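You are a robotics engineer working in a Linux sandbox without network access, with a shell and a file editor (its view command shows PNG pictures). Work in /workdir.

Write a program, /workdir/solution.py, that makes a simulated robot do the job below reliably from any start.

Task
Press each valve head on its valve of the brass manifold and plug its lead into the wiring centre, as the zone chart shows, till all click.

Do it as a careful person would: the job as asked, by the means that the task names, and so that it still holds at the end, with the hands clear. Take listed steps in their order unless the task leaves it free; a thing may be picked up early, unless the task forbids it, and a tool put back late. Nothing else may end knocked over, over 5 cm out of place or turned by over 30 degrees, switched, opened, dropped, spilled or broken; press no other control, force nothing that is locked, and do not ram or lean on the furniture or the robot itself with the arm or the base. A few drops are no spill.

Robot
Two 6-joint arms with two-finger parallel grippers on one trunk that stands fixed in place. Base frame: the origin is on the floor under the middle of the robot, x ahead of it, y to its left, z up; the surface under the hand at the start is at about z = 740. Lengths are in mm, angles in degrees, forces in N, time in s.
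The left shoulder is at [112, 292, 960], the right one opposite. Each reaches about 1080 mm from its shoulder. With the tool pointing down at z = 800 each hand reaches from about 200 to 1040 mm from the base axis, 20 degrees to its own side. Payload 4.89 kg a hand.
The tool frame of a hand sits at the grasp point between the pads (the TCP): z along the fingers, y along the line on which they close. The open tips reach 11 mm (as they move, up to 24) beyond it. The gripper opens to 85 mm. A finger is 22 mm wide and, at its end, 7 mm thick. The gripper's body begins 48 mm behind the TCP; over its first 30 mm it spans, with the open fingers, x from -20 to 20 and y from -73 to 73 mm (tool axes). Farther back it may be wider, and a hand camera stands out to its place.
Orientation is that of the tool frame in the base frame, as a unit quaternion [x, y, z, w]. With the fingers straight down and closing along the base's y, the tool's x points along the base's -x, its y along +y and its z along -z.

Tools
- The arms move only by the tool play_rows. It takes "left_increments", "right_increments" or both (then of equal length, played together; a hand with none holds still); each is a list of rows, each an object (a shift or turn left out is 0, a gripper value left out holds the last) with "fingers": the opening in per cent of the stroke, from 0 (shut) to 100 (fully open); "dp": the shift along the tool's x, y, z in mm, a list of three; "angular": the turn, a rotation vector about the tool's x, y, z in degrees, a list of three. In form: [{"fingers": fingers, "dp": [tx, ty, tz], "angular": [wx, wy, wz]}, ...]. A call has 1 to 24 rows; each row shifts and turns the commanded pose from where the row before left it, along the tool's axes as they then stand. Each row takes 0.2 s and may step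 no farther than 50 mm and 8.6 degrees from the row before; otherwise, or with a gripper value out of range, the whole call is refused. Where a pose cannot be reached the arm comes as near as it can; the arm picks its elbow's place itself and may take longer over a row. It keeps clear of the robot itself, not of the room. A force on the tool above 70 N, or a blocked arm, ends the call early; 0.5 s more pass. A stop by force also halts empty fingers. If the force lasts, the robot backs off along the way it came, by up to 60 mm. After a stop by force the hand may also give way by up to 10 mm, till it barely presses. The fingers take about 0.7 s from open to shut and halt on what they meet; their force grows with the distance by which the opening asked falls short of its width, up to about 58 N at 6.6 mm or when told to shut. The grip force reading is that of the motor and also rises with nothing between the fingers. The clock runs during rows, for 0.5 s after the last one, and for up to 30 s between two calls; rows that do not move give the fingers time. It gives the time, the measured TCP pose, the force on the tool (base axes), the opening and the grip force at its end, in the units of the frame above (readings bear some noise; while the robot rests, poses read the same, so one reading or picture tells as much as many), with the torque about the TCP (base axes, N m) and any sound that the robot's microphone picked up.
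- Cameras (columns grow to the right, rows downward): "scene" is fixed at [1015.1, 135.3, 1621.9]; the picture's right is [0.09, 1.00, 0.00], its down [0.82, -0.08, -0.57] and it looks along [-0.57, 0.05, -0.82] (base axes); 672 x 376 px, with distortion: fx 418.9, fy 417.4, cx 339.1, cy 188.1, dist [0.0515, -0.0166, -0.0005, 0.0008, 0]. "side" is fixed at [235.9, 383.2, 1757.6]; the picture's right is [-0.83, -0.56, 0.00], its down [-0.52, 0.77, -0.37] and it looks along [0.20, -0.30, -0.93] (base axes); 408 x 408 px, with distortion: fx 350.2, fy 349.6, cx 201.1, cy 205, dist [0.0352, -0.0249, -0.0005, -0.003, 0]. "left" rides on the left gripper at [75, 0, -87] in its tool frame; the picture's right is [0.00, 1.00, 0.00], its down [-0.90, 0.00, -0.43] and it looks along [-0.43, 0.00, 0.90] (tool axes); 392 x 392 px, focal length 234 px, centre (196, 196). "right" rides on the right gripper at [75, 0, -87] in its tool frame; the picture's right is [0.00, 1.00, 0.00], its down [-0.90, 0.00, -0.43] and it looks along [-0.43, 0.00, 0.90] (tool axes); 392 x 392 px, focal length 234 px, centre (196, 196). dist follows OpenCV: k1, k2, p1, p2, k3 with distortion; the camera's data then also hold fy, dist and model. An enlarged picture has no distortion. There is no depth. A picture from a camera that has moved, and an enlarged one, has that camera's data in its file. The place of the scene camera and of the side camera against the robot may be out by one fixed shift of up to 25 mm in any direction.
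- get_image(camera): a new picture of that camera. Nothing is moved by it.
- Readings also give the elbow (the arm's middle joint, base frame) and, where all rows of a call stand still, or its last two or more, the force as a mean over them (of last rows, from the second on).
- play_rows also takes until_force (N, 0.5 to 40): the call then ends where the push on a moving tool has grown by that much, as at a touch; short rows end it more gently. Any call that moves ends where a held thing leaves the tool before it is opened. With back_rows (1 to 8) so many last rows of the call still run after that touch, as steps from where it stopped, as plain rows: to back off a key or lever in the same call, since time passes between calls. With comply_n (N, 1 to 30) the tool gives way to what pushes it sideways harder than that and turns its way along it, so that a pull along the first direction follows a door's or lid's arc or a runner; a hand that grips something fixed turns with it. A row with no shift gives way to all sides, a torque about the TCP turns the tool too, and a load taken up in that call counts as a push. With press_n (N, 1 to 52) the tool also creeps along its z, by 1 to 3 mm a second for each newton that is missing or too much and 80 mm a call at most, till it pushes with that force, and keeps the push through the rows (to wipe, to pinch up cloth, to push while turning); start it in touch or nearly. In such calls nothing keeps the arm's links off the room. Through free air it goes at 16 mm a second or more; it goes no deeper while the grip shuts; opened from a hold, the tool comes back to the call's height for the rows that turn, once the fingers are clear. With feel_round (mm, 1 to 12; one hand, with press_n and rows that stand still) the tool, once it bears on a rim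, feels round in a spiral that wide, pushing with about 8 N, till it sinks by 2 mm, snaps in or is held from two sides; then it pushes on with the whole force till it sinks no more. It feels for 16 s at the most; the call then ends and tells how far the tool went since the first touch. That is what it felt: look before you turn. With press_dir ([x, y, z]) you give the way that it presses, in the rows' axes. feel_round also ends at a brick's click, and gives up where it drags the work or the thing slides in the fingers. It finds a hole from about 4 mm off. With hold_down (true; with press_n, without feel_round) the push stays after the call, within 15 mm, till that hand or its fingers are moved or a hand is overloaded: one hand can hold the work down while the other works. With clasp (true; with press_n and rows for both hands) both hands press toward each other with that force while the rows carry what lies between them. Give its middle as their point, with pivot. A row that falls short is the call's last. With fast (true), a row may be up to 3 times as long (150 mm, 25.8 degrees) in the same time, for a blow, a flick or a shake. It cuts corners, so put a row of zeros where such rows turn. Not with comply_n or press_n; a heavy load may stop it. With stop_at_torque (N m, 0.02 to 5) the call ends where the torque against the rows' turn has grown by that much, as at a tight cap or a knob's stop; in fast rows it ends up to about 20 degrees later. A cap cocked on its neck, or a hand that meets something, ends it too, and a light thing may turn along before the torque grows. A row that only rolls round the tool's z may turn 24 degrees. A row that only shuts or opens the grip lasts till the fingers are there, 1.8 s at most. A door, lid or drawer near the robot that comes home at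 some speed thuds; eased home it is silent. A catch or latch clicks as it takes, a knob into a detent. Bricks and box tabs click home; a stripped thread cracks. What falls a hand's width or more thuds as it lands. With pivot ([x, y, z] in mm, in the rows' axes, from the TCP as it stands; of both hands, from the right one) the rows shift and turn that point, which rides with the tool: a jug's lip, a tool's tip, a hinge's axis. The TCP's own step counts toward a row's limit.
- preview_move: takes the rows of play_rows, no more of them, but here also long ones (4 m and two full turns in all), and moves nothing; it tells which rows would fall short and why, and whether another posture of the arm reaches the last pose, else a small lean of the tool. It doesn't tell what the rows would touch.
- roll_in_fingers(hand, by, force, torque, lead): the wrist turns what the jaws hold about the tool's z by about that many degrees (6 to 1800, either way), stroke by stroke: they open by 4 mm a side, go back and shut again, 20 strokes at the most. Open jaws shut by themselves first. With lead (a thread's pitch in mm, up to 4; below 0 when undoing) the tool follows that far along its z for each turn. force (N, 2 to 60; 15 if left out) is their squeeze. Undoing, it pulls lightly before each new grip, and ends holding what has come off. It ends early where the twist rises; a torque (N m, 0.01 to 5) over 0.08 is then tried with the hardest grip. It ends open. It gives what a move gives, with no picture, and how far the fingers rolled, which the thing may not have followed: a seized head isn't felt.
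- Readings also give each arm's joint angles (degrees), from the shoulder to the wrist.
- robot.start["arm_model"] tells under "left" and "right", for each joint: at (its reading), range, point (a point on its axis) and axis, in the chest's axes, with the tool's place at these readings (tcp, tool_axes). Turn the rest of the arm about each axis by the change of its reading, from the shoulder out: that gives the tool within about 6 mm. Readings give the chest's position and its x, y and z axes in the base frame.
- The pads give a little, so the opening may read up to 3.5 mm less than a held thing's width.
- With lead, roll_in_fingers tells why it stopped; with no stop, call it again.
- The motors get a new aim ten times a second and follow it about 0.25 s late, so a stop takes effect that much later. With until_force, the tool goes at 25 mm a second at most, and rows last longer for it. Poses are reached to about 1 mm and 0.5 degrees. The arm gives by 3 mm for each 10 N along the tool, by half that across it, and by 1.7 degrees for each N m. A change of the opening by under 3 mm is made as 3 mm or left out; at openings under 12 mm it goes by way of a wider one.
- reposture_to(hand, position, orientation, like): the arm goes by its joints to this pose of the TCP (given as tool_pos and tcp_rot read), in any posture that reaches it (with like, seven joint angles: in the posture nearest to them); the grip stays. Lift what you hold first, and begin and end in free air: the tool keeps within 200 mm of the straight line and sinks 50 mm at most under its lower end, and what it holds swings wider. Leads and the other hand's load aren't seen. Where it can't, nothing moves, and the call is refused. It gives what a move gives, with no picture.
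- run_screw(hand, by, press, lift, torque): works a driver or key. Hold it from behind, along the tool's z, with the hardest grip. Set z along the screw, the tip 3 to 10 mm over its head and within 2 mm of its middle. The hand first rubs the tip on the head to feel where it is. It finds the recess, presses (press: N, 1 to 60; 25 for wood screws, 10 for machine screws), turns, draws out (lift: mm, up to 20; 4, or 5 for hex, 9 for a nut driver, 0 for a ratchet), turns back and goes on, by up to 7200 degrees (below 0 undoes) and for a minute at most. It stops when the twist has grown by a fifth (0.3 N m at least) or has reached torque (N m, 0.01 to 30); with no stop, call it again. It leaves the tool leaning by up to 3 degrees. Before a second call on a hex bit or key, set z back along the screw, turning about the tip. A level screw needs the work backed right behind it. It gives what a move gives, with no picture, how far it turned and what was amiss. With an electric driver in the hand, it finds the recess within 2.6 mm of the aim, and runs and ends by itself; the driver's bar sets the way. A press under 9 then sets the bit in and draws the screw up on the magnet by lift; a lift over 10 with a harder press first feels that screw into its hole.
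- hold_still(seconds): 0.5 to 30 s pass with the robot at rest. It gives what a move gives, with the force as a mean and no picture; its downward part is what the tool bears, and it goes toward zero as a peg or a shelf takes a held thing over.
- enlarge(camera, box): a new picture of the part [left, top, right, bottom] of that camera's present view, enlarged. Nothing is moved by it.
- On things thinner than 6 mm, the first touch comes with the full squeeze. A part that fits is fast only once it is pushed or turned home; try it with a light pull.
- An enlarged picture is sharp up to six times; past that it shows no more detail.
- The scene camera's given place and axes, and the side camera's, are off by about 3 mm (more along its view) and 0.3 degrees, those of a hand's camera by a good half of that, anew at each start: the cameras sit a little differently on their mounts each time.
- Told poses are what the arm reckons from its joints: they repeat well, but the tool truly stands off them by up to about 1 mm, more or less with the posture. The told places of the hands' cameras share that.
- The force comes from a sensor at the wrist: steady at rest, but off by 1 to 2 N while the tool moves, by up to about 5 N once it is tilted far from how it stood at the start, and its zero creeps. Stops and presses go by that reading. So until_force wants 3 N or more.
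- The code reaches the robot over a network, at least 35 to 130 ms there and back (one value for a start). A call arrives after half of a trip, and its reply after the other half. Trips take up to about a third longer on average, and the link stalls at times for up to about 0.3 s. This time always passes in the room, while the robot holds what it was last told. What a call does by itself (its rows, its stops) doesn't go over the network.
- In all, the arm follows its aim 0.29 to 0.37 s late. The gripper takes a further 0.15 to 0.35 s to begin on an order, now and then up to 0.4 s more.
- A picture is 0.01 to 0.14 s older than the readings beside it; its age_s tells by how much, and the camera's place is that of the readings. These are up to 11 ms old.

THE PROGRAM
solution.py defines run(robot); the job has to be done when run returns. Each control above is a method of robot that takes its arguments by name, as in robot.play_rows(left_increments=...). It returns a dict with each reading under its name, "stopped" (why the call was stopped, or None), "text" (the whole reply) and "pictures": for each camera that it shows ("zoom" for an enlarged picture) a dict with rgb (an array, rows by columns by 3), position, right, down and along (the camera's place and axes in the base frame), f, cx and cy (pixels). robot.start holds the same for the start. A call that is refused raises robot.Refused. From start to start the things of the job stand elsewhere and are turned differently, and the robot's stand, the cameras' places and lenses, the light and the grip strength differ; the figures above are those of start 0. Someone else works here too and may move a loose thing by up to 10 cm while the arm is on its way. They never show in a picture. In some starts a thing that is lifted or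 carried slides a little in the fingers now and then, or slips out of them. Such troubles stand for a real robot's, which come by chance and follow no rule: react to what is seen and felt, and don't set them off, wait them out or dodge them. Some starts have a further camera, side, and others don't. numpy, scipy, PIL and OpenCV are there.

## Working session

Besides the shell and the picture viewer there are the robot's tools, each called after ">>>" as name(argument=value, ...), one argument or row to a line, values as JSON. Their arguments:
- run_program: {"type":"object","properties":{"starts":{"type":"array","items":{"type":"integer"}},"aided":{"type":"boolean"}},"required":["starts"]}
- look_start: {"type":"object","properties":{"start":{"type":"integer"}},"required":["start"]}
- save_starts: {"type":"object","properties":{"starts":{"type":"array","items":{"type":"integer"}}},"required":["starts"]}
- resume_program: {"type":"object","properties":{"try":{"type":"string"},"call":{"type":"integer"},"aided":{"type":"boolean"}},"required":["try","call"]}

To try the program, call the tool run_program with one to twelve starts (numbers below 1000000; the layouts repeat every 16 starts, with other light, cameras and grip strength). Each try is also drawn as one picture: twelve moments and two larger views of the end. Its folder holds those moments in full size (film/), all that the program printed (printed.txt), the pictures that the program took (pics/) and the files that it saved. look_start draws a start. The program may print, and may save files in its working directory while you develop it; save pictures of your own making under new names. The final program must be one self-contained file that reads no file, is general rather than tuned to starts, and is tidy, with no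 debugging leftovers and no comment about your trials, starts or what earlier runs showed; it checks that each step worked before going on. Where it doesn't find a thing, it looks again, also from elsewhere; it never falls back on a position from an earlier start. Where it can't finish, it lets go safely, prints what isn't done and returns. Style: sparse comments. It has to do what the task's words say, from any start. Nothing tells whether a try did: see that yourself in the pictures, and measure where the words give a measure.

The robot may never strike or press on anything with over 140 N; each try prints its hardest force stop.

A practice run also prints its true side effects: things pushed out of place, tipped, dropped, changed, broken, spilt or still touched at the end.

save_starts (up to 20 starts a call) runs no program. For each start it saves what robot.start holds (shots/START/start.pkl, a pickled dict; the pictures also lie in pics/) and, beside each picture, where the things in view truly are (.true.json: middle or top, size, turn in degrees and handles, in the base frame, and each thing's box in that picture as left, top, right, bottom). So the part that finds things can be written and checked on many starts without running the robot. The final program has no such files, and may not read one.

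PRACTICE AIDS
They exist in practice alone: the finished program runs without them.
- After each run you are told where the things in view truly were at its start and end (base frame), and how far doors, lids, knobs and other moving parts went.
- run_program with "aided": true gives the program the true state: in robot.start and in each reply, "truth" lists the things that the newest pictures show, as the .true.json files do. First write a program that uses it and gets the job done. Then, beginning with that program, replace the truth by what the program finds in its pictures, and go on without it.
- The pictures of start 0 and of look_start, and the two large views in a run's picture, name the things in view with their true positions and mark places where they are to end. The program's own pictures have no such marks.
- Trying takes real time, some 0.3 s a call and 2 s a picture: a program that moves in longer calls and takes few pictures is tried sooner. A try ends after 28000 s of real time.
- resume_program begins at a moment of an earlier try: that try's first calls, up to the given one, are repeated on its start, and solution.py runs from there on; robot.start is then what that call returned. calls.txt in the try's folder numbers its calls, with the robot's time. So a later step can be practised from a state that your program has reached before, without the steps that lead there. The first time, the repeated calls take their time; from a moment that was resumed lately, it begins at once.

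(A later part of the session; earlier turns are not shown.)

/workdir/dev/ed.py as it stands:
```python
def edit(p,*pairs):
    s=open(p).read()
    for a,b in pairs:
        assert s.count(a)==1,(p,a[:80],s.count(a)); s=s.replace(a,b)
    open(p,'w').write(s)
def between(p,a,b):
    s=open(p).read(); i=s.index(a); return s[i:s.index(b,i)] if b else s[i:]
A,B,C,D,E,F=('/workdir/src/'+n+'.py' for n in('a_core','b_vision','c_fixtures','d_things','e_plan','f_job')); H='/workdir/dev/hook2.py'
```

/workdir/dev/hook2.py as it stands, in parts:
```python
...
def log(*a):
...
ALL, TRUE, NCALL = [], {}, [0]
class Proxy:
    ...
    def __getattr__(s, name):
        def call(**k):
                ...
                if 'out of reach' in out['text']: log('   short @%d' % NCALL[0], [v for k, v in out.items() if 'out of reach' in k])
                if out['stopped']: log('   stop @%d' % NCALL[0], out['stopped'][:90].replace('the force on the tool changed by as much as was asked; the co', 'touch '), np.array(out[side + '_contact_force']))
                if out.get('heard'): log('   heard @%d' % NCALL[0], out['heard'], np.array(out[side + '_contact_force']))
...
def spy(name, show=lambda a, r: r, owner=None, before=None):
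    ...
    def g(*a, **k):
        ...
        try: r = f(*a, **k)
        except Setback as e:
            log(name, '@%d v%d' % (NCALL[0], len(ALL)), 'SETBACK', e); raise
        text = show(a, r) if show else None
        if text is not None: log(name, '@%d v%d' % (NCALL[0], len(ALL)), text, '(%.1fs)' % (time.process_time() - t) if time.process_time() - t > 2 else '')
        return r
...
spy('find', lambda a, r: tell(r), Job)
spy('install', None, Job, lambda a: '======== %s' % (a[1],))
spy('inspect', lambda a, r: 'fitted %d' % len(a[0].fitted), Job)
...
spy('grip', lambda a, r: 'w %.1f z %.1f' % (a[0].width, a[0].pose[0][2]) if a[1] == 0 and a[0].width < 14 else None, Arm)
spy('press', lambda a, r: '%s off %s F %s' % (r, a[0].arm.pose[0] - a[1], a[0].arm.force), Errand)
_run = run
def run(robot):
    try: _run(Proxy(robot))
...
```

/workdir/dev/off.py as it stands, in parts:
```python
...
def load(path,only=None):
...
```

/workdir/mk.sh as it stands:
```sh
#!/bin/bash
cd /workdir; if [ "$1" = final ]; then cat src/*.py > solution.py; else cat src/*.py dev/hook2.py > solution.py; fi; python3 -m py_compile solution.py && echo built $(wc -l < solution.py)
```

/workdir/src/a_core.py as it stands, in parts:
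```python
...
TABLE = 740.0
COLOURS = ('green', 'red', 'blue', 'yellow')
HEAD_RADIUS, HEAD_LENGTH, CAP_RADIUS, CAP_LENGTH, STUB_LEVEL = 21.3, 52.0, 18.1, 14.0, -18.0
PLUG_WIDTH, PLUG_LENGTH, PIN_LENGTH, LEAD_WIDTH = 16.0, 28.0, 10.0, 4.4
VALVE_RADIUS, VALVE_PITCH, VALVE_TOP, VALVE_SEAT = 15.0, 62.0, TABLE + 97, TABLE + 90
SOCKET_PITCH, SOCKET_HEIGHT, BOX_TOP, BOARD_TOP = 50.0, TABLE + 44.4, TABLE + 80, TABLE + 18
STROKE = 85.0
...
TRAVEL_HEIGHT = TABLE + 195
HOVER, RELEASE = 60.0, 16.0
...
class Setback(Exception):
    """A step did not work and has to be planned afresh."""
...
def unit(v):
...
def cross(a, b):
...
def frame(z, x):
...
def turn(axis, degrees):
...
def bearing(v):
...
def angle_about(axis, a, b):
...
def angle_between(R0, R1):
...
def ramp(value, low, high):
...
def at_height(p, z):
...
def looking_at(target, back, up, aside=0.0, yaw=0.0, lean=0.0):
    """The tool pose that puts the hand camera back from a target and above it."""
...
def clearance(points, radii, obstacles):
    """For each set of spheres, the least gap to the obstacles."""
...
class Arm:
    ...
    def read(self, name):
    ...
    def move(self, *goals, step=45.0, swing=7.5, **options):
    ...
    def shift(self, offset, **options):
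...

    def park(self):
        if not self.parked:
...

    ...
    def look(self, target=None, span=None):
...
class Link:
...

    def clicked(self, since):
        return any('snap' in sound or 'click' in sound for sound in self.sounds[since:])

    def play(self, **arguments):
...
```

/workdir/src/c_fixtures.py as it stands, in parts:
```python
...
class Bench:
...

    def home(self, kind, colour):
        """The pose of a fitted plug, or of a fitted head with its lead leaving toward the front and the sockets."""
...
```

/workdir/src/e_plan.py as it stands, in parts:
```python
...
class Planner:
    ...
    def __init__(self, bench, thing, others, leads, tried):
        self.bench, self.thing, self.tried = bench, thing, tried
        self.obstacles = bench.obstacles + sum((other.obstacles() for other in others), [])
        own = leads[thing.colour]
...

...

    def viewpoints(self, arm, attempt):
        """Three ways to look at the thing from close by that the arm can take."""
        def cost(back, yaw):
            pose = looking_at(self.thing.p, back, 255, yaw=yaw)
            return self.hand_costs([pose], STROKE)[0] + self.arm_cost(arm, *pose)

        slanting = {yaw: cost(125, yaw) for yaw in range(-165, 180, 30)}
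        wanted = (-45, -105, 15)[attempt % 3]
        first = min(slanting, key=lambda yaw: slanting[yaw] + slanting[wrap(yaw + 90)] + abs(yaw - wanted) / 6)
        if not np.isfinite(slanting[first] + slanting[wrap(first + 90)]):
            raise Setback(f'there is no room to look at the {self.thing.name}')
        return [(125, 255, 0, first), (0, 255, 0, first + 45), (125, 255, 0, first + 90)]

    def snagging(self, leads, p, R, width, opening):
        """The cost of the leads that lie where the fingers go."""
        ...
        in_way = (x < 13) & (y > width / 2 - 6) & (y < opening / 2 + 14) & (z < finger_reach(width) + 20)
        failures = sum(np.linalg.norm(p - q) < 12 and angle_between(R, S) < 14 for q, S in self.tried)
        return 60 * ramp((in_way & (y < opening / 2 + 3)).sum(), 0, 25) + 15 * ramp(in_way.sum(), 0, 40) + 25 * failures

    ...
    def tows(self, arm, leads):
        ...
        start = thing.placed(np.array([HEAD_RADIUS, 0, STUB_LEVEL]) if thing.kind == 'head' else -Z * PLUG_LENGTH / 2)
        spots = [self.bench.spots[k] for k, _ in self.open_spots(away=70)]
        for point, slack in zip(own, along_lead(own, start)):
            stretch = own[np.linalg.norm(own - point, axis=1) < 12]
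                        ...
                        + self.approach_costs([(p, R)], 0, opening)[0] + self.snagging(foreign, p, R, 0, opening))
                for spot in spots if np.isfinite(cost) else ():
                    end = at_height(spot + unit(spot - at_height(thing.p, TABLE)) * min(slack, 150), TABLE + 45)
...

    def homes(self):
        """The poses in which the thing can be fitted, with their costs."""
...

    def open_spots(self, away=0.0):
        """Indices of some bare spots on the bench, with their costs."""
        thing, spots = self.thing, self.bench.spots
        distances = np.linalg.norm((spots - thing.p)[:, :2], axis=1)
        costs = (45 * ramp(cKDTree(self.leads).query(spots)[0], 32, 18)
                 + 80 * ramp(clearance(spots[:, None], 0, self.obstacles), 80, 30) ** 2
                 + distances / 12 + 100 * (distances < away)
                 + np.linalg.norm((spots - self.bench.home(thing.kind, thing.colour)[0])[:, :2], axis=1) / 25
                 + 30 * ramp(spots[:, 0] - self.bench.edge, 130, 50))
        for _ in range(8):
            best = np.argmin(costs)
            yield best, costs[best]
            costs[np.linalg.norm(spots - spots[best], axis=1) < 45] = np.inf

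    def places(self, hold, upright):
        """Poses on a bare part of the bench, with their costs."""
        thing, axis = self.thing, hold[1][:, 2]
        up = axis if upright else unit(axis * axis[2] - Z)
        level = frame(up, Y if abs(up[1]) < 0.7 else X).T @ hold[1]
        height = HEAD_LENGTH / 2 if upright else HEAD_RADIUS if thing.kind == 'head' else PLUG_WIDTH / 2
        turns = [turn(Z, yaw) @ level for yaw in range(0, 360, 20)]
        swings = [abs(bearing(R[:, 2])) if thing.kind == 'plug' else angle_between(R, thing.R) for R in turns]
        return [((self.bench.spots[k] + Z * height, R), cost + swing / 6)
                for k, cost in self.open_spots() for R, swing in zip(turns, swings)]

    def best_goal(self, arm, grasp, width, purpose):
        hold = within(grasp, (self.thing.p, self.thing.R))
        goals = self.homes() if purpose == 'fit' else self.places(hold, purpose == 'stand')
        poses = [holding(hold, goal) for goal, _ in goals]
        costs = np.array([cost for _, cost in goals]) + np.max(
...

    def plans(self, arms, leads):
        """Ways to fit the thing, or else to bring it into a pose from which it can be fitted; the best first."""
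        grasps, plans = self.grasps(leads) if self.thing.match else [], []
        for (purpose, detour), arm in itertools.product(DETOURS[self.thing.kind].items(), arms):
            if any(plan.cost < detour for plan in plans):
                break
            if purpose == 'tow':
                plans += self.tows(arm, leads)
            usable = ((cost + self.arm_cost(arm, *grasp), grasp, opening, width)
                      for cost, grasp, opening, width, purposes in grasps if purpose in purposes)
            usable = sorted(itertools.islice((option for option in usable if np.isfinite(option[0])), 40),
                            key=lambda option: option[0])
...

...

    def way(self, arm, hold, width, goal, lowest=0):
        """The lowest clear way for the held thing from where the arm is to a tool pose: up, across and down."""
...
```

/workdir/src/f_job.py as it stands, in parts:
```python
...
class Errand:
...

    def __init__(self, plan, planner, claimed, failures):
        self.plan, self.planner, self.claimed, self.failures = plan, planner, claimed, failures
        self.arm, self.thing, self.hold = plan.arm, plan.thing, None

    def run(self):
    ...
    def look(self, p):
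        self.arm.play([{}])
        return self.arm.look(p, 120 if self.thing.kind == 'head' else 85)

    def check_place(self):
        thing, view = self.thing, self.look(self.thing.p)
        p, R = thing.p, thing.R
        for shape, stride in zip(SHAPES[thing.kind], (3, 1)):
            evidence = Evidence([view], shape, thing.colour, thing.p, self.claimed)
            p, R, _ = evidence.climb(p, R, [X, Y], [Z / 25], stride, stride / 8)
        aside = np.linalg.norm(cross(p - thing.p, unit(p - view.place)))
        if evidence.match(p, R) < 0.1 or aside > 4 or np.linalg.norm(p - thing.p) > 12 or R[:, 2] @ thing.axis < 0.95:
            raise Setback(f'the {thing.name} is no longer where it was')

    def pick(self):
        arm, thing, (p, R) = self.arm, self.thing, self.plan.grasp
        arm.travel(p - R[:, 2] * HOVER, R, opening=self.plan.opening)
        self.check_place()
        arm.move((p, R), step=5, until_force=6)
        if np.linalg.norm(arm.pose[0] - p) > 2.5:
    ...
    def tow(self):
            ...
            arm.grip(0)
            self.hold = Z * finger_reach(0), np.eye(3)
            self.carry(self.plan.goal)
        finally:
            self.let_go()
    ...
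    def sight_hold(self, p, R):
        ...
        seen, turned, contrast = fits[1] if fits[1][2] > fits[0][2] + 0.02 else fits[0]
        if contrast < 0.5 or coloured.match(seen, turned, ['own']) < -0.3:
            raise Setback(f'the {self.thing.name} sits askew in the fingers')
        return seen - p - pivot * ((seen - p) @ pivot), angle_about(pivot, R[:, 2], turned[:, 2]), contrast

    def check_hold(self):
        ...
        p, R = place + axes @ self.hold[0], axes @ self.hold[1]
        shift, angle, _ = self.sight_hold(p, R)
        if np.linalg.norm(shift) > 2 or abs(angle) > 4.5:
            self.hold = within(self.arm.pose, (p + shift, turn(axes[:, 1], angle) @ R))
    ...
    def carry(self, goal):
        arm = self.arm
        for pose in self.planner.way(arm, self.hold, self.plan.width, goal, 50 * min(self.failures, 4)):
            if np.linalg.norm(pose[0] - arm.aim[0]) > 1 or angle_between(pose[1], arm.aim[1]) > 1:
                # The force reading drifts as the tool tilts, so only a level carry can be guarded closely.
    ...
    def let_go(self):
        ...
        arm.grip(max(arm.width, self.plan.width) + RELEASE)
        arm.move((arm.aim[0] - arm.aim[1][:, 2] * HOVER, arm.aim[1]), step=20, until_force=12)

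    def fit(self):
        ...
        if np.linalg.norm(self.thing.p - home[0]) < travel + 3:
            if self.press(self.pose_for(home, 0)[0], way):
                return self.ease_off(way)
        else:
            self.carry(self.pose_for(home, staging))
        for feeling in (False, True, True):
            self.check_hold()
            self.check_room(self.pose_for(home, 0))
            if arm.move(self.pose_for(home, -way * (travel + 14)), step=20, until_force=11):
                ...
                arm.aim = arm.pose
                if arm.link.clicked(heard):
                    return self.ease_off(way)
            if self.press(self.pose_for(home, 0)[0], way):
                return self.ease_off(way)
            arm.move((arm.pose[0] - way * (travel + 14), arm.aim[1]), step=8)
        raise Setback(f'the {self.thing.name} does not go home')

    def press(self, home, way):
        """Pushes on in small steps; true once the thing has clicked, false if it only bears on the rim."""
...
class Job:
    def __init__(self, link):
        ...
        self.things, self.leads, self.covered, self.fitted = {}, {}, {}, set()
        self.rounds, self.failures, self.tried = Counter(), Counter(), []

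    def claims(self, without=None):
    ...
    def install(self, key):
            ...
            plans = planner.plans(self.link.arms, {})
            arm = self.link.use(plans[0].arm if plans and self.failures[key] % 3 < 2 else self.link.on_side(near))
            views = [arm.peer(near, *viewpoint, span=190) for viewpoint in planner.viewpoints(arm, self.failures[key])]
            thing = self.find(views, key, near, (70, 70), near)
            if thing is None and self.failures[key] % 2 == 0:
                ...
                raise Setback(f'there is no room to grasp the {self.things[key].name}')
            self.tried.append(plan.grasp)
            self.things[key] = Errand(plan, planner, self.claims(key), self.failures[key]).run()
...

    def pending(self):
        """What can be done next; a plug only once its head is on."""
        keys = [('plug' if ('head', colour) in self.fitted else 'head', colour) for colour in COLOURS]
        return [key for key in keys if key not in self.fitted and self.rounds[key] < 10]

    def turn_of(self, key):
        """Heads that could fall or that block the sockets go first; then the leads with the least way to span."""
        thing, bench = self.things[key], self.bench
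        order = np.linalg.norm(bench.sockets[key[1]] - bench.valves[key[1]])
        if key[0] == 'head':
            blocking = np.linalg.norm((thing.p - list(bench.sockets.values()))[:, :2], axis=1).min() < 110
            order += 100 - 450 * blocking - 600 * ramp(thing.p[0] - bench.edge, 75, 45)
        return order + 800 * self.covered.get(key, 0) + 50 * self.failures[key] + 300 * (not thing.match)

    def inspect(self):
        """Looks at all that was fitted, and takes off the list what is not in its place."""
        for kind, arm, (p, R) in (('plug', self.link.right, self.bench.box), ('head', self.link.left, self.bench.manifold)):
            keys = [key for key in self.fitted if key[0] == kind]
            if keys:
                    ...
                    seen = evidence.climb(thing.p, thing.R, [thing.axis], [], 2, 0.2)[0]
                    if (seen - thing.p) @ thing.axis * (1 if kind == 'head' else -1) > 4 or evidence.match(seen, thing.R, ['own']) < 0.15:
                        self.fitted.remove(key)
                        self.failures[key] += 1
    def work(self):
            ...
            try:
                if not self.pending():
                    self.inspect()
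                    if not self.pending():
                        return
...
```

```bash
cd /workdir && cp -r src tmp/src_v15
cat > tmp/e1.py <<'E'
exec(open('/workdir/dev/ed.py').read())
edit(A,
("""    def park(self):""","""    def withdraw(self):
        \"\"\"Backs the hand out and up, giving way to any lead that has caught on it.\"\"\"
        p, R = self.aim
        clear, rest = p - R[:, 2] * HOVER, self.force
        for goal in (clear, at_height(clear, max(clear[2], TRAVEL_HEIGHT))):
            for _ in range(3):
                if not self.move((goal, R), step=20, until_force=7):
                    break
                pull = (self.force - rest) * [1, 1, 0]
                if np.linalg.norm(pull) > 2.5:
                    self.shift(unit(pull) * 25, step=10, until_force=7)
                    goal = goal + unit(pull) * 25

    def park(self):"""),
("""    def clicked(self, since):
        return any('snap' in sound or 'click' in sound for sound in self.sounds[since:])
""","""    def heard(self, since, *words):
        return any(word in sound for sound in self.sounds[since:] for word in words)
"""))
edit(C,
(between(C,"    def home(self, kind, colour):",None),'''    def span(self, colour):
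        return np.linalg.norm(self.sockets[colour] - self.valves[colour])

    def home(self, kind, colour):
        """The pose of a fitted plug, or of a fitted head; a lead with far to go leaves it more toward the sockets."""
        if kind == 'plug':
            inward = self.box[1][:, 0]
            return self.sockets[colour] - inward * PLUG_LENGTH / 2, frame(inward, Z)
        sideways = 0.7 * ramp(self.span(colour), 250, 420) * unit(self.box[0] - self.manifold[0])
        return at_height(self.valves[colour], VALVE_SEAT + HEAD_LENGTH / 2), frame(Z, sideways - self.manifold[1][:, 0])
'''))
edit(E,
("""        self.bench, self.thing, self.tried = bench, thing, tried
""","""        self.bench, self.thing = bench, thing
        self.tried = [plan for plan in tried if plan.thing.name == thing.name]
"""),
(between(E,"    def viewpoints(","    def snagging("),'''    def viewpoints(self, arm, attempt):
        """Three ways to look at the thing from close by that the arm can take, or None."""
        def cost(back, up, aside, yaw):
            pose = looking_at(self.thing.p, back, up, aside, yaw)
            return self.hand_costs([pose], STROKE)[0] + self.arm_cost(arm, *pose)

        wanted = (-45, -105, 15)[attempt % 3]
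        options = [[(125, 255, 0, yaw), (0, 255, 0, yaw + 45), (125, 255, 0, yaw + 90)] for yaw in range(-165, 180, 30)]
        costs = [sum(cost(*viewpoint) for viewpoint in option) + abs(option[0][3] - wanted) / 6 for option in options]
        return options[np.argmin(costs)] if np.isfinite(min(costs)) else None

'''),
("""        failures = sum(np.linalg.norm(p - q) < 12 and angle_between(R, S) < 14 for q, S in self.tried)
""","""        failures = sum(np.linalg.norm(p - plan.grasp[0]) < 12 and angle_between(R, plan.grasp[1]) < 14 for plan in self.tried)
"""),
("""        spots = [self.bench.spots[k] for k, _ in self.open_spots(away=70)]
""","""        spots = list(self.open_spots(away=70))
"""),
(between(E,"                for spot in spots if np.isfinite(cost) else ():","    def homes("),'''                if np.isfinite(cost):
                    further, end = self.tow_end(arm, R, spots, min(slack, 150))
                    if np.isfinite(further):
                        yield Plan(cost + further, arm, thing, (p, R), opening, LEAD_WIDTH, 'tow', (end, R))

    def tow_end(self, arm, R, spots, slack):
        """The cost of the best place to pull a lead to so that its thing trails to an open spot, and that place."""
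        ends = np.array([at_height(spot + unit(spot - at_height(self.thing.p, TABLE)) * slack, TABLE + 45) for spot, _ in spots])
        costs = (np.array([cost / 3 for _, cost in spots]) + self.hand_costs([(end, R) for end in ends], 18)
                 + 50 * ramp(clearance(ends[:, None] - Z * 45, 0, self.obstacles), 80, 30))
        for k in np.argsort(costs):
            if ends[k, 0] > self.bench.edge + 20 and np.isfinite(self.arm_cost(arm, ends[k], R)):
                return costs[k], ends[k]
        return np.inf, None

'''),
(between(E,"    def open_spots(","    def best_goal("),'''    def open_spots(self, away=0.0):
        """Some bare spots on the bench from which the thing can go on to its home, with their costs."""
        thing, spots = self.thing, self.bench.spots
        home, distances = self.bench.home(thing.kind, thing.colour)[0], np.linalg.norm((spots - thing.p)[:, :2], axis=1)
        costs = (45 * ramp(cKDTree(self.leads).query(spots)[0], 32, 18)
                 + 80 * ramp(clearance(spots[:, None], 0, self.obstacles), 80, 30) ** 2
                 + distances / 12 + 100 * (distances < away)
                 + np.linalg.norm((spots - home)[:, :2], axis=1) / 25
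                 + 70 * ramp(-np.sign(home[1]) * spots[:, 1], 100, 260)
                 + 30 * ramp(spots[:, 0] - self.bench.edge, 130, 50))
        for _ in range(8):
            best = np.argmin(costs)
            yield spots[best], costs[best]
            costs[np.linalg.norm(spots - spots[best], axis=1) < 45] = np.inf

    def places(self, hold, upright):
        """Poses on a bare part of the bench, with their costs."""
        thing, axis = self.thing, hold[1][:, 2]
        up = axis if upright else unit(axis * axis[2] - Z)
        level = frame(up, Y if abs(up[1]) < 0.7 else X).T @ hold[1]
        height = HEAD_LENGTH / 2 if upright else HEAD_RADIUS if thing.kind == 'head' else PLUG_WIDTH / 2
        turns = [turn(Z, yaw) @ level for yaw in range(0, 360, 20)]
        swings = [abs(bearing(R[:, 2])) if thing.kind == 'plug' else angle_between(R, thing.R) for R in turns]
        if thing.kind == 'head' and not upright:
            # The hand that stands a head up leans in over its cap, and has most room for that along the bench.
            swings = [swing + 600 * ramp(abs(abs(bearing(R[:, 2])) - 105), 20, 60) for swing, R in zip(swings, turns)]
        return [((spot + Z * height, R), cost + swing / 6) for spot, cost in self.open_spots() for R, swing in zip(turns, swings)]

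'''),
(between(E,"        grasps, plans = self.grasps(leads) if self.thing.match else [], []","            usable = ((cost"),'''        grasps, plans = self.grasps(leads) if self.thing.match else [], []
        detours = sorted((detour + 35 * sum(plan.purpose == purpose for plan in self.tried), purpose)
                         for purpose, detour in DETOURS[self.thing.kind].items())
        for (detour, purpose), arm in itertools.product(detours, arms):
            if any(plan.cost < detour for plan in plans):
                break
            if purpose == 'tow':
                plans += [plan._replace(cost=detour + plan.cost) for plan in self.tows(arm, leads)]
'''),
("""    def way(self, arm, hold, width, goal, lowest=0):""","""    def way(self, arm, hold, width, goal, lowest):"""),
)
edit(F,
("""    def __init__(self, plan, planner, claimed, failures):
        self.plan, self.planner, self.claimed, self.failures = plan, planner, claimed, failures
        self.arm, self.thing, self.hold = plan.arm, plan.thing, None
""","""    def __init__(self, plan, planner, claimed, failures):
        self.plan, self.planner, self.claimed, self.failures = plan, planner, claimed, failures
        self.arm, self.thing, self.hold, self.view = plan.arm, plan.thing, None, None
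"""),
("""        self.arm.play([{}])
        return self.arm.look(p, 120 if self.thing.kind == 'head' else 85)
""","""        self.arm.play([{}])
        self.view = self.arm.look(p, 120 if self.thing.kind == 'head' else 85)
        return self.view
"""),
(between(F,"    def check_place(","    def pick("),'''    def check_place(self):
        thing, view = self.thing, self.look(self.thing.p)
        sight = np.linspace(view.place, thing.p + unit(view.place - thing.p) * 30, 20)
        if clearance(sight[None], 8, self.planner.bench.obstacles)[0] < 0:
            return
        p, R = thing.p, thing.R
        for shape, stride in zip(SHAPES[thing.kind], (3, 1)):
            evidence = Evidence([view], shape, thing.colour, thing.p, self.claimed)
            p, R, _ = evidence.climb(p, R, [X, Y], [Z / 25], stride, stride / 8)
        aside = np.linalg.norm(cross(p - thing.p, unit(p - view.place)))
        elsewhere = aside > 4 or np.linalg.norm(p - thing.p) > 12 or R[:, 2] @ thing.axis < 0.95
        if evidence.match(thing.p, thing.R) < (evidence.match(p, R) - 0.1 if elsewhere else -1) or evidence.match(p, R) < 0:
            raise Setback(f'the {thing.name} is no longer where it was')

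'''),
("""            self.hold = Z * finger_reach(0), np.eye(3)
            self.carry(self.plan.goal)
""","""            way = self.planner.way(arm, (Z * finger_reach(0), np.eye(3)), 0, self.plan.goal, 0)
            arm.move(*way, step=20, until_force=10)
"""),
("""        if contrast < 0.5 or coloured.match(seen, turned, ['own']) < -0.3:
            raise Setback(f'the {self.thing.name} sits askew in the fingers')
        return seen - p - pivot * ((seen - p) @ pivot), angle_about(pivot, R[:, 2], turned[:, 2]), contrast
""","""        if coloured.match(seen, turned, ['own']) < -0.3:
            contrast = 0.0
        return seen - p - pivot * ((seen - p) @ pivot), angle_about(pivot, R[:, 2], turned[:, 2]), contrast
"""),
("""        shift, angle, _ = self.sight_hold(p, R)
""","""        shift, angle, contrast = self.sight_hold(p, R)
        if contrast < 0.5:
            return
"""),
("""        arm = self.arm
        for pose in self.planner.way(arm, self.hold, self.plan.width, goal, 50 * min(self.failures, 4)):
""","""        # Plugs pass over the leads that hang from the manifold, so as not to drag them in front of a socket.
        arm, heights = self.arm, (120, 120, 40, 190) if self.thing.kind == 'plug' else (40, 40, 120, 190)
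        for pose in self.planner.way(arm, self.hold, self.plan.width, goal, heights[self.failures % 4]):
"""),
("""        arm.move((arm.aim[0] - arm.aim[1][:, 2] * HOVER, arm.aim[1]), step=20, until_force=12)
""","""        arm.withdraw()

    def socket_crossed(self):
        \"\"\"Whether the last picture shows another lead between the held plug and its socket.\"\"\"
        socket, axes = self.planner.bench.sockets[self.thing.colour], self.planner.bench.box[1]
        face = socket + np.mgrid[0:1, -8:9, -14:7].reshape(3, -1).T @ axes.T
        foreign = sum(self.view.shades[colour] for colour in COLOURS if colour != self.thing.colour)
        return self.view.sample(foreign * self.view.clear, face[None]).mean() > 0.04
"""),
("""            if self.press(self.pose_for(home, 0)[0], way):
                return self.ease_off(way)
        else:
            self.carry(self.pose_for(home, staging))
        for feeling in (False, True, True):
            self.check_hold()
""","""            self.press(self.pose_for(home, 0)[0], way, 40)
            return self.ease_off(way)
        self.carry(self.pose_for(home, staging))
        for feeling in (False, True, True):
            self.check_hold()
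            if self.thing.kind == 'plug' and self.failures < 3 and self.socket_crossed():
                raise Setback(f'a lead lies between the {self.thing.name} and its socket')
"""),
("""                if arm.link.clicked(heard):
                    return self.ease_off(way)
            if self.press(self.pose_for(home, 0)[0], way):""","""                if arm.link.heard(heard, 'snap', 'click'):
                    return self.ease_off(way)
            if self.press(self.pose_for(home, 0)[0], way, 55):"""),
("""    def press(self, home, way):""","""    def press(self, home, way, most):"""),
("""            if arm.link.clicked(heard):
                return True
            if push > 55 or short < -7 or not self.gripping():
                return abs(short) < 2.5 and push > 55
""","""            if arm.link.heard(heard, 'snap', 'click'):
                return True
            if push > most or short < -7 or not self.gripping():
                return False
"""),
("""            arm = self.link.use(plans[0].arm if plans and self.failures[key] % 3 < 2 else self.link.on_side(near))
            views = [arm.peer(near, *viewpoint, span=190) for viewpoint in planner.viewpoints(arm, self.failures[key])]
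""","""            wanted = plans[0].arm if plans and self.failures[key] % 3 < 2 else self.link.on_side(near)
            for arm in sorted(self.link.arms, key=lambda arm: arm is not wanted):
                viewpoints = planner.viewpoints(arm, self.failures[key])
                if viewpoints:
                    break
            else:
                raise Setback(f'there is no room to look at the {self.things[key].name}')
            views = [self.link.use(arm).peer(near, *viewpoint, span=190) for viewpoint in viewpoints]
"""),
("self.tried.append(plan.grasp)","self.tried.append(plan)"),
(between(F,"    def pending(self):","    def inspect("),'''    def pending(self):
        """What is to be done next. The heads go first, since a lead that is fast at both ends traps what lies under it."""
        for kind in ('head', 'plug'):
            keys = [(kind, colour) for colour in COLOURS if (kind, colour) not in self.fitted and self.rounds[kind, colour] < 10]
            if keys:
                break
        return keys

    def turn_of(self, key):
        """Heads that could fall go first. Near sockets go before far ones, but a lead that will be taut comes last."""
        thing, bench, span = self.things[key], self.bench, self.bench.span(key[1])
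        if thing.kind == 'head':
            order = span / 2 - 600 * ramp(thing.p[0] - bench.edge, 75, 45)
        else:
            order = 2 * np.linalg.norm(bench.sockets[thing.colour] - bench.manifold[0]) + 12 * max(span - 410, 0)
        return order + 800 * self.covered.get(key, 0) + 50 * self.failures[key] + 300 * (not thing.match)

'''),
("""        for kind, arm, (p, R) in (('plug', self.link.right, self.bench.box), ('head', self.link.left, self.bench.manifold)):
""","""        self.inspected = len(self.link.sounds)
        for kind, arm, outward, play in (('plug', self.link.right, -1, 2.0), ('head', self.link.left, 1, 3.0)):
"""),
("""                    if (seen - thing.p) @ thing.axis * (1 if kind == 'head' else -1) > 4 or evidence.match(seen, thing.R, ['own']) < 0.15:
""","""                    if (seen - thing.p) @ thing.axis * outward > play or evidence.match(seen, thing.R, ['own']) < 0.15:
"""),
("""        self.rounds, self.failures, self.tried = Counter(), Counter(), []
""","""        self.rounds, self.failures, self.tried, self.inspected = Counter(), Counter(), [], 0
"""),
("""                if not self.pending():
                    self.inspect()
""","""                if not self.pending() or self.link.heard(self.inspected, 'pop'):
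                    self.inspect()
"""),
)
edit(H,("spy('press',","spy('socket_crossed', lambda a, r: 'YES' if r else None, Errand)\nspy('press',"),
("out['stopped'][:90].replace('the force on the tool changed by as much as was asked; the co', 'touch ')","out['stopped'].replace('the force on the tool changed by as much as was asked', 'touch').split(';')[0].replace('stopped in ', '')[:70]"),
("spy('install', None, Job, lambda a: '======== %s' % (a[1],))","_in = Job.install\ndef _install(s, key):\n    log('======== @%d v%d' % (NCALL[0], len(ALL)), *key)\n    try: _in(s, key)\n    except Setback as e:\n        log('SETBACK @%d v%d' % (NCALL[0], len(ALL)), e); raise\nJob.install = _install"),
("""        except Setback as e:
            log(name, '@%d v%d' % (NCALL[0], len(ALL)), 'SETBACK', e); raise
""","""        except Setback as e:
            if owner is not Errand: log(name, '@%d v%d' % (NCALL[0], len(ALL)), 'SETBACK', e)
            raise
"""))
E
python3 tmp/e1.py && ./mk.sh && grep -n "clicked" src/*.py; cat tmp/p.py
```

```text
built 1897
src/f_job.py:179:        """Pushes on in small steps; true once the thing has clicked, false if it only bears on the rim."""
src/f_job.py:357:    print(f'Not done: {left_to_do}.' if left_to_do else 'All heads and plugs have clicked home.')
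exec(open('dev/off.py').read())
class R0:
    def __init__(s,k): s.start=pickle.load(open(f'shots/{k}/start.pkl','rb'))
for run,s in (('011',17),('011',19),('011',20),('011',26),('010',27),('010',28)):
    if len(sys.argv)>1 and str(s) not in sys.argv: continue
    V=load(f'runs/{run}_start{s}/views.pkl')[-4:]; m=np.array([*MAN[s%16],740.])
    link=Link(R0(s%16)); link.scan=lambda *a,**k:V
    b=Bench.__new__(Bench); b.link=link; b.manifold=(m,np.eye(3)); b.box=(m-[25,350,0],np.eye(3)); b.chart=(m+[200,-100,139],CHART_TILT); b.edge=m[0]-340
    b.valves=dict(zip(COLOURS,m+VALVES)); b.sockets=dict(zip(COLOURS,(b.box[0]+SOCKETS)[[2,0,3,1]])); b.lay_out()
    j=Job.__new__(Job); j.link,j.bench=link,b; j.things, j.leads, j.covered, j.fitted = {}, {}, {}, set(); j.rounds, j.failures, j.tried = Counter(), Counter(), []
    t0=time.time(); j.survey(); print('==',s,'%.1f'%(time.time()-t0))
    for key,t in j.things.items():
        t0=time.time(); pl=j.planner(key)
        try:
            P=(pl.plans(link.arms,{})+[None])[0]; hold=within(P.grasp,(t.p,t.R)); g=holding(hold,P.goal)
            print(key,t.p,'cov %.2f'%j.covered[key],P.arm.side,P.purpose,'cost %.0f'%P.cost,'open',P.opening,'tilt %.0f->%.0f'%tuple(np.degrees(np.arccos(-r[2,2])) for r in(P.grasp[1],g[1])),P.goal[0],[v[3] for v in pl.viewpoints(P.arm,0)],'%.1fs'%(time.time()-t0))
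        except (Setback,AttributeError) as e: print(key,t.p,e)
```

```bash
cd /workdir && cat > tmp/e2.py <<'E'
exec(open('/workdir/dev/ed.py').read())
edit(F,("""            if push > most or short < -7 or not self.gripping():
                return False
""","""            if push > most or short < -7 or not self.gripping():
                return push > most and abs(short) < 2.5
"""))
E
python3 tmp/e2.py; ./mk.sh; cat > tmp/sc.py <<'E'
exec(open('/workdir/dev/off.py').read())
import re
for run in sys.argv[1:]:
    L=open(f'/workdir/runs/{run}/log.txt').read().split('\n'); box=[float(x) for x in re.findall(r'array\(\[(.*?)\]\)',L[0])[1].split(',')]
    items=[]
    for l in L:
        m=re.search(r"======== \('(\w+)', '(\w+)'\)",l)
        if m: key=m.groups()
        if l.startswith('run') and 'cost' in l: fit=' fit ' in l
        if l.startswith('sight_hold') and key[0]=='plug' and fit: items.append((int(re.search(r' v(\d+)',l).group(1))-1,key[1]))
    V=load(f'/workdir/runs/{run}/views.pkl',[n for n,_ in items]); out=[]
    for n,c in items:
        s=np.array([box[0],box[1]+dict(red=75,yellow=25,green=-25,blue=-75)[c],SOCKET_HEIGHT]); v=V[n]
        face=s+np.mgrid[0:1,-8:9,-14:7].reshape(3,-1).T
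        out.append('%d:%.3f'%(n,v.sample(sum(v.shades[k] for k in COLOURS if k!=c)*v.clear,face[None]).mean()))
    print(run,*out)
E
python3 tmp/sc.py 015_start1 015_start3 015_start10 015_start11; sed -i 's/\[v\[3\] for v in pl.viewpoints(P.arm,0)\]/pl.viewpoints(P.arm,0) and pl.viewpoints(P.arm,0)[0][3]/' tmp/p.py; python3 tmp/p.py 17 19 26
```

```text
built 1897
015_start1 86:0.000 109:0.195 110:0.127 111:0.161 120:0.000 129:0.227 174:0.000
015_start3 103:0.000 112:0.043
015_start10 81:0.000 107:0.000 135:0.181 136:0.251 137:0.045 146:0.000 164:0.000
015_start11 55:0.002 88:0.000 111:0.000 151:0.000
== 17 3.8
('head', 'green') [673.3 -91.7 761.3] cov 0.00 left lay cost 259 open 61.0 tilt 0->0 [625.  -85.  761.3] -45 0.5s
('head', 'red') [445.9  53.3 761.3] cov 0.00 left stand cost 109 open 60.6 tilt 40->50 [585.  35. 766.] -45 0.8s
('head', 'blue') [423.9 -75.7 761.3] cov 0.00 left stand cost 115 open 60.6 tilt 40->50 [585.  25. 766.] -45 0.8s
('head', 'yellow') [571.2 138.1 766. ] cov 0.00 left fit cost 2 open 60.6 tilt 0->0 [725.  57. 856.] -45 0.8s
('plug', 'green') [513.3 105.5 748. ] cov 0.00 left lay cost 112 open 34.0 tilt 15->15 [575.  35. 748.] -45 0.4s
('plug', 'red') [544.2 -64.1 748. ] cov 0.00 left lay cost 75 open 34.0 tilt 12->12 [575. -75. 748.] -45 0.8s
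('plug', 'blue') [ 498.3 -114.1  748. ] cov 0.00 left fit cost 15 open 34.0 tilt 30->30 [ 686.  -275.   784.4] -45 0.4s
('plug', 'yellow') [625.3 137.6 748. ] cov 0.00 left fit cost 35 open 25.0 tilt 30->30 [ 686.  -175.   784.4] -45 0.3s
== 19 4.0
('head', 'red') [604.1 -62.6 761.3] cov 0.00 left lay cost 229 open 70.0 tilt 0->0 [515.   15.  761.3] -45 0.7s
('head', 'blue') [345.2 -60.7 761.3] cov 0.00 left stand cost 124 open 60.6 tilt 30->60 [515. 175. 766.] -45 0.8s
('head', 'yellow') [390.   65.1 761.3] cov 0.00 right stand cost 111 open 60.6 tilt 40->50 [515. 175. 766.] -45 0.8s
('head', 'green') [ 491.9 -131.8  766. ] cov 0.00 left lay cost 222 open 60.6 tilt 45->45 [515.  175.  761.3] -45 0.7s
('plug', 'green') [458.  84. 748.] cov 0.00 left fit cost 17 open 34.0 tilt 30->30 [ 636.  -225.   784.4] -45 0.4s
('plug', 'red') [559.4 -79.1 748. ] 'NoneType' object has no attribute 'grasp'
('plug', 'blue') [439.6 -88.2 748. ] cov 0.00 left lay cost 93 open 34.0 tilt 15->15 [ 535. -235.  748.] -45 0.6s
('plug', 'yellow') [566.8  87.4 749.5] cov 0.00 left fit cost 36 open 25.0 tilt 27->20 [ 636.  -175.   784.4] -45 0.2s
== 26 3.7
('head', 'green') [338.2  26.7 761.3] cov 0.00 left stand cost 125 open 60.6 tilt 20->70 [355.  25. 766.] -45 0.7s
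('head', 'red') [ 471.3 -128.7  761.3] cov 0.00 right lay cost 247 open 70.0 tilt 15->nan [355.  285.  761.3] -45 0.8s
('head', 'blue') [236.4 -65.4 761.3] cov 0.00 right stand cost 135 open 60.6 tilt 40->50 [255. -45. 766.] -45 0.9s
('head', 'yellow') [246.6  56.5 761.3] cov 0.00 left stand cost 134 open 60.6 tilt 40->50 [355. 285. 766.] -45 0.9s
('plug', 'green') [326.2 125.  748. ] cov 0.01 left fit cost 20 open 34.0 tilt 12->12 [ 486.  -225.   784.4] -45 0.5s
('plug', 'red') [ 414.3 -150.6  748. ] cov 0.29 right lay cost 140 open 25.0 tilt 45->45 [ 305. -255.  748.] -45 0.6s
('plug', 'blue') [ 316.  -110.9  748. ] cov 0.00 left fit cost 18 open 34.0 tilt 20->20 [ 486.  -275.   784.4] -105 0.4s
('plug', 'yellow') [394.2 162.  749.1] cov 0.00 left lay cost 119 open 34.0 tilt 19->15 [395. 105. 748.] -45 0.5s/workdir/tmp/p.py:16: RuntimeWarning: invalid value encountered in arccos
  print(key,t.p,'cov %.2f'%j.covered[key],P.arm.side,P.purpose,'cost %.0f'%P.cost,'open',P.opening,'tilt %.0f->%.0f'%tuple(np.degrees(np.arccos(-r[2,2])) for r in(P.grasp[1],g[1])),P.goal[0],pl.viewpoints(P.arm,0) and pl.viewpoints(P.arm,0)[0][3],'%.1fs'%(time.time()-t0))
```

```bash
cd /workdir && sed -i 's/face\[None\]).mean() > 0.04/face[None]).mean() > 0.07/' src/f_job.py && cat > tmp/e3.py <<'E'
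exec(open('/workdir/dev/ed.py').read())
edit(H,("_run = run\n","""_insp = Job.inspect
def _inspect2(s, once=[]):
    _insp(s)
    if len(s.fitted) == 8 and not once and abs(s.bench.manifold[0][1] - 200) < 10:
        once.append(1); s.fitted -= {('plug', 'blue'), ('head', 'red')}; log('FORCED REPRESS')
Job.inspect = _inspect2
_run = run
"""))
E
python3 tmp/e3.py && ./mk.sh
```

```text
built 1903
```

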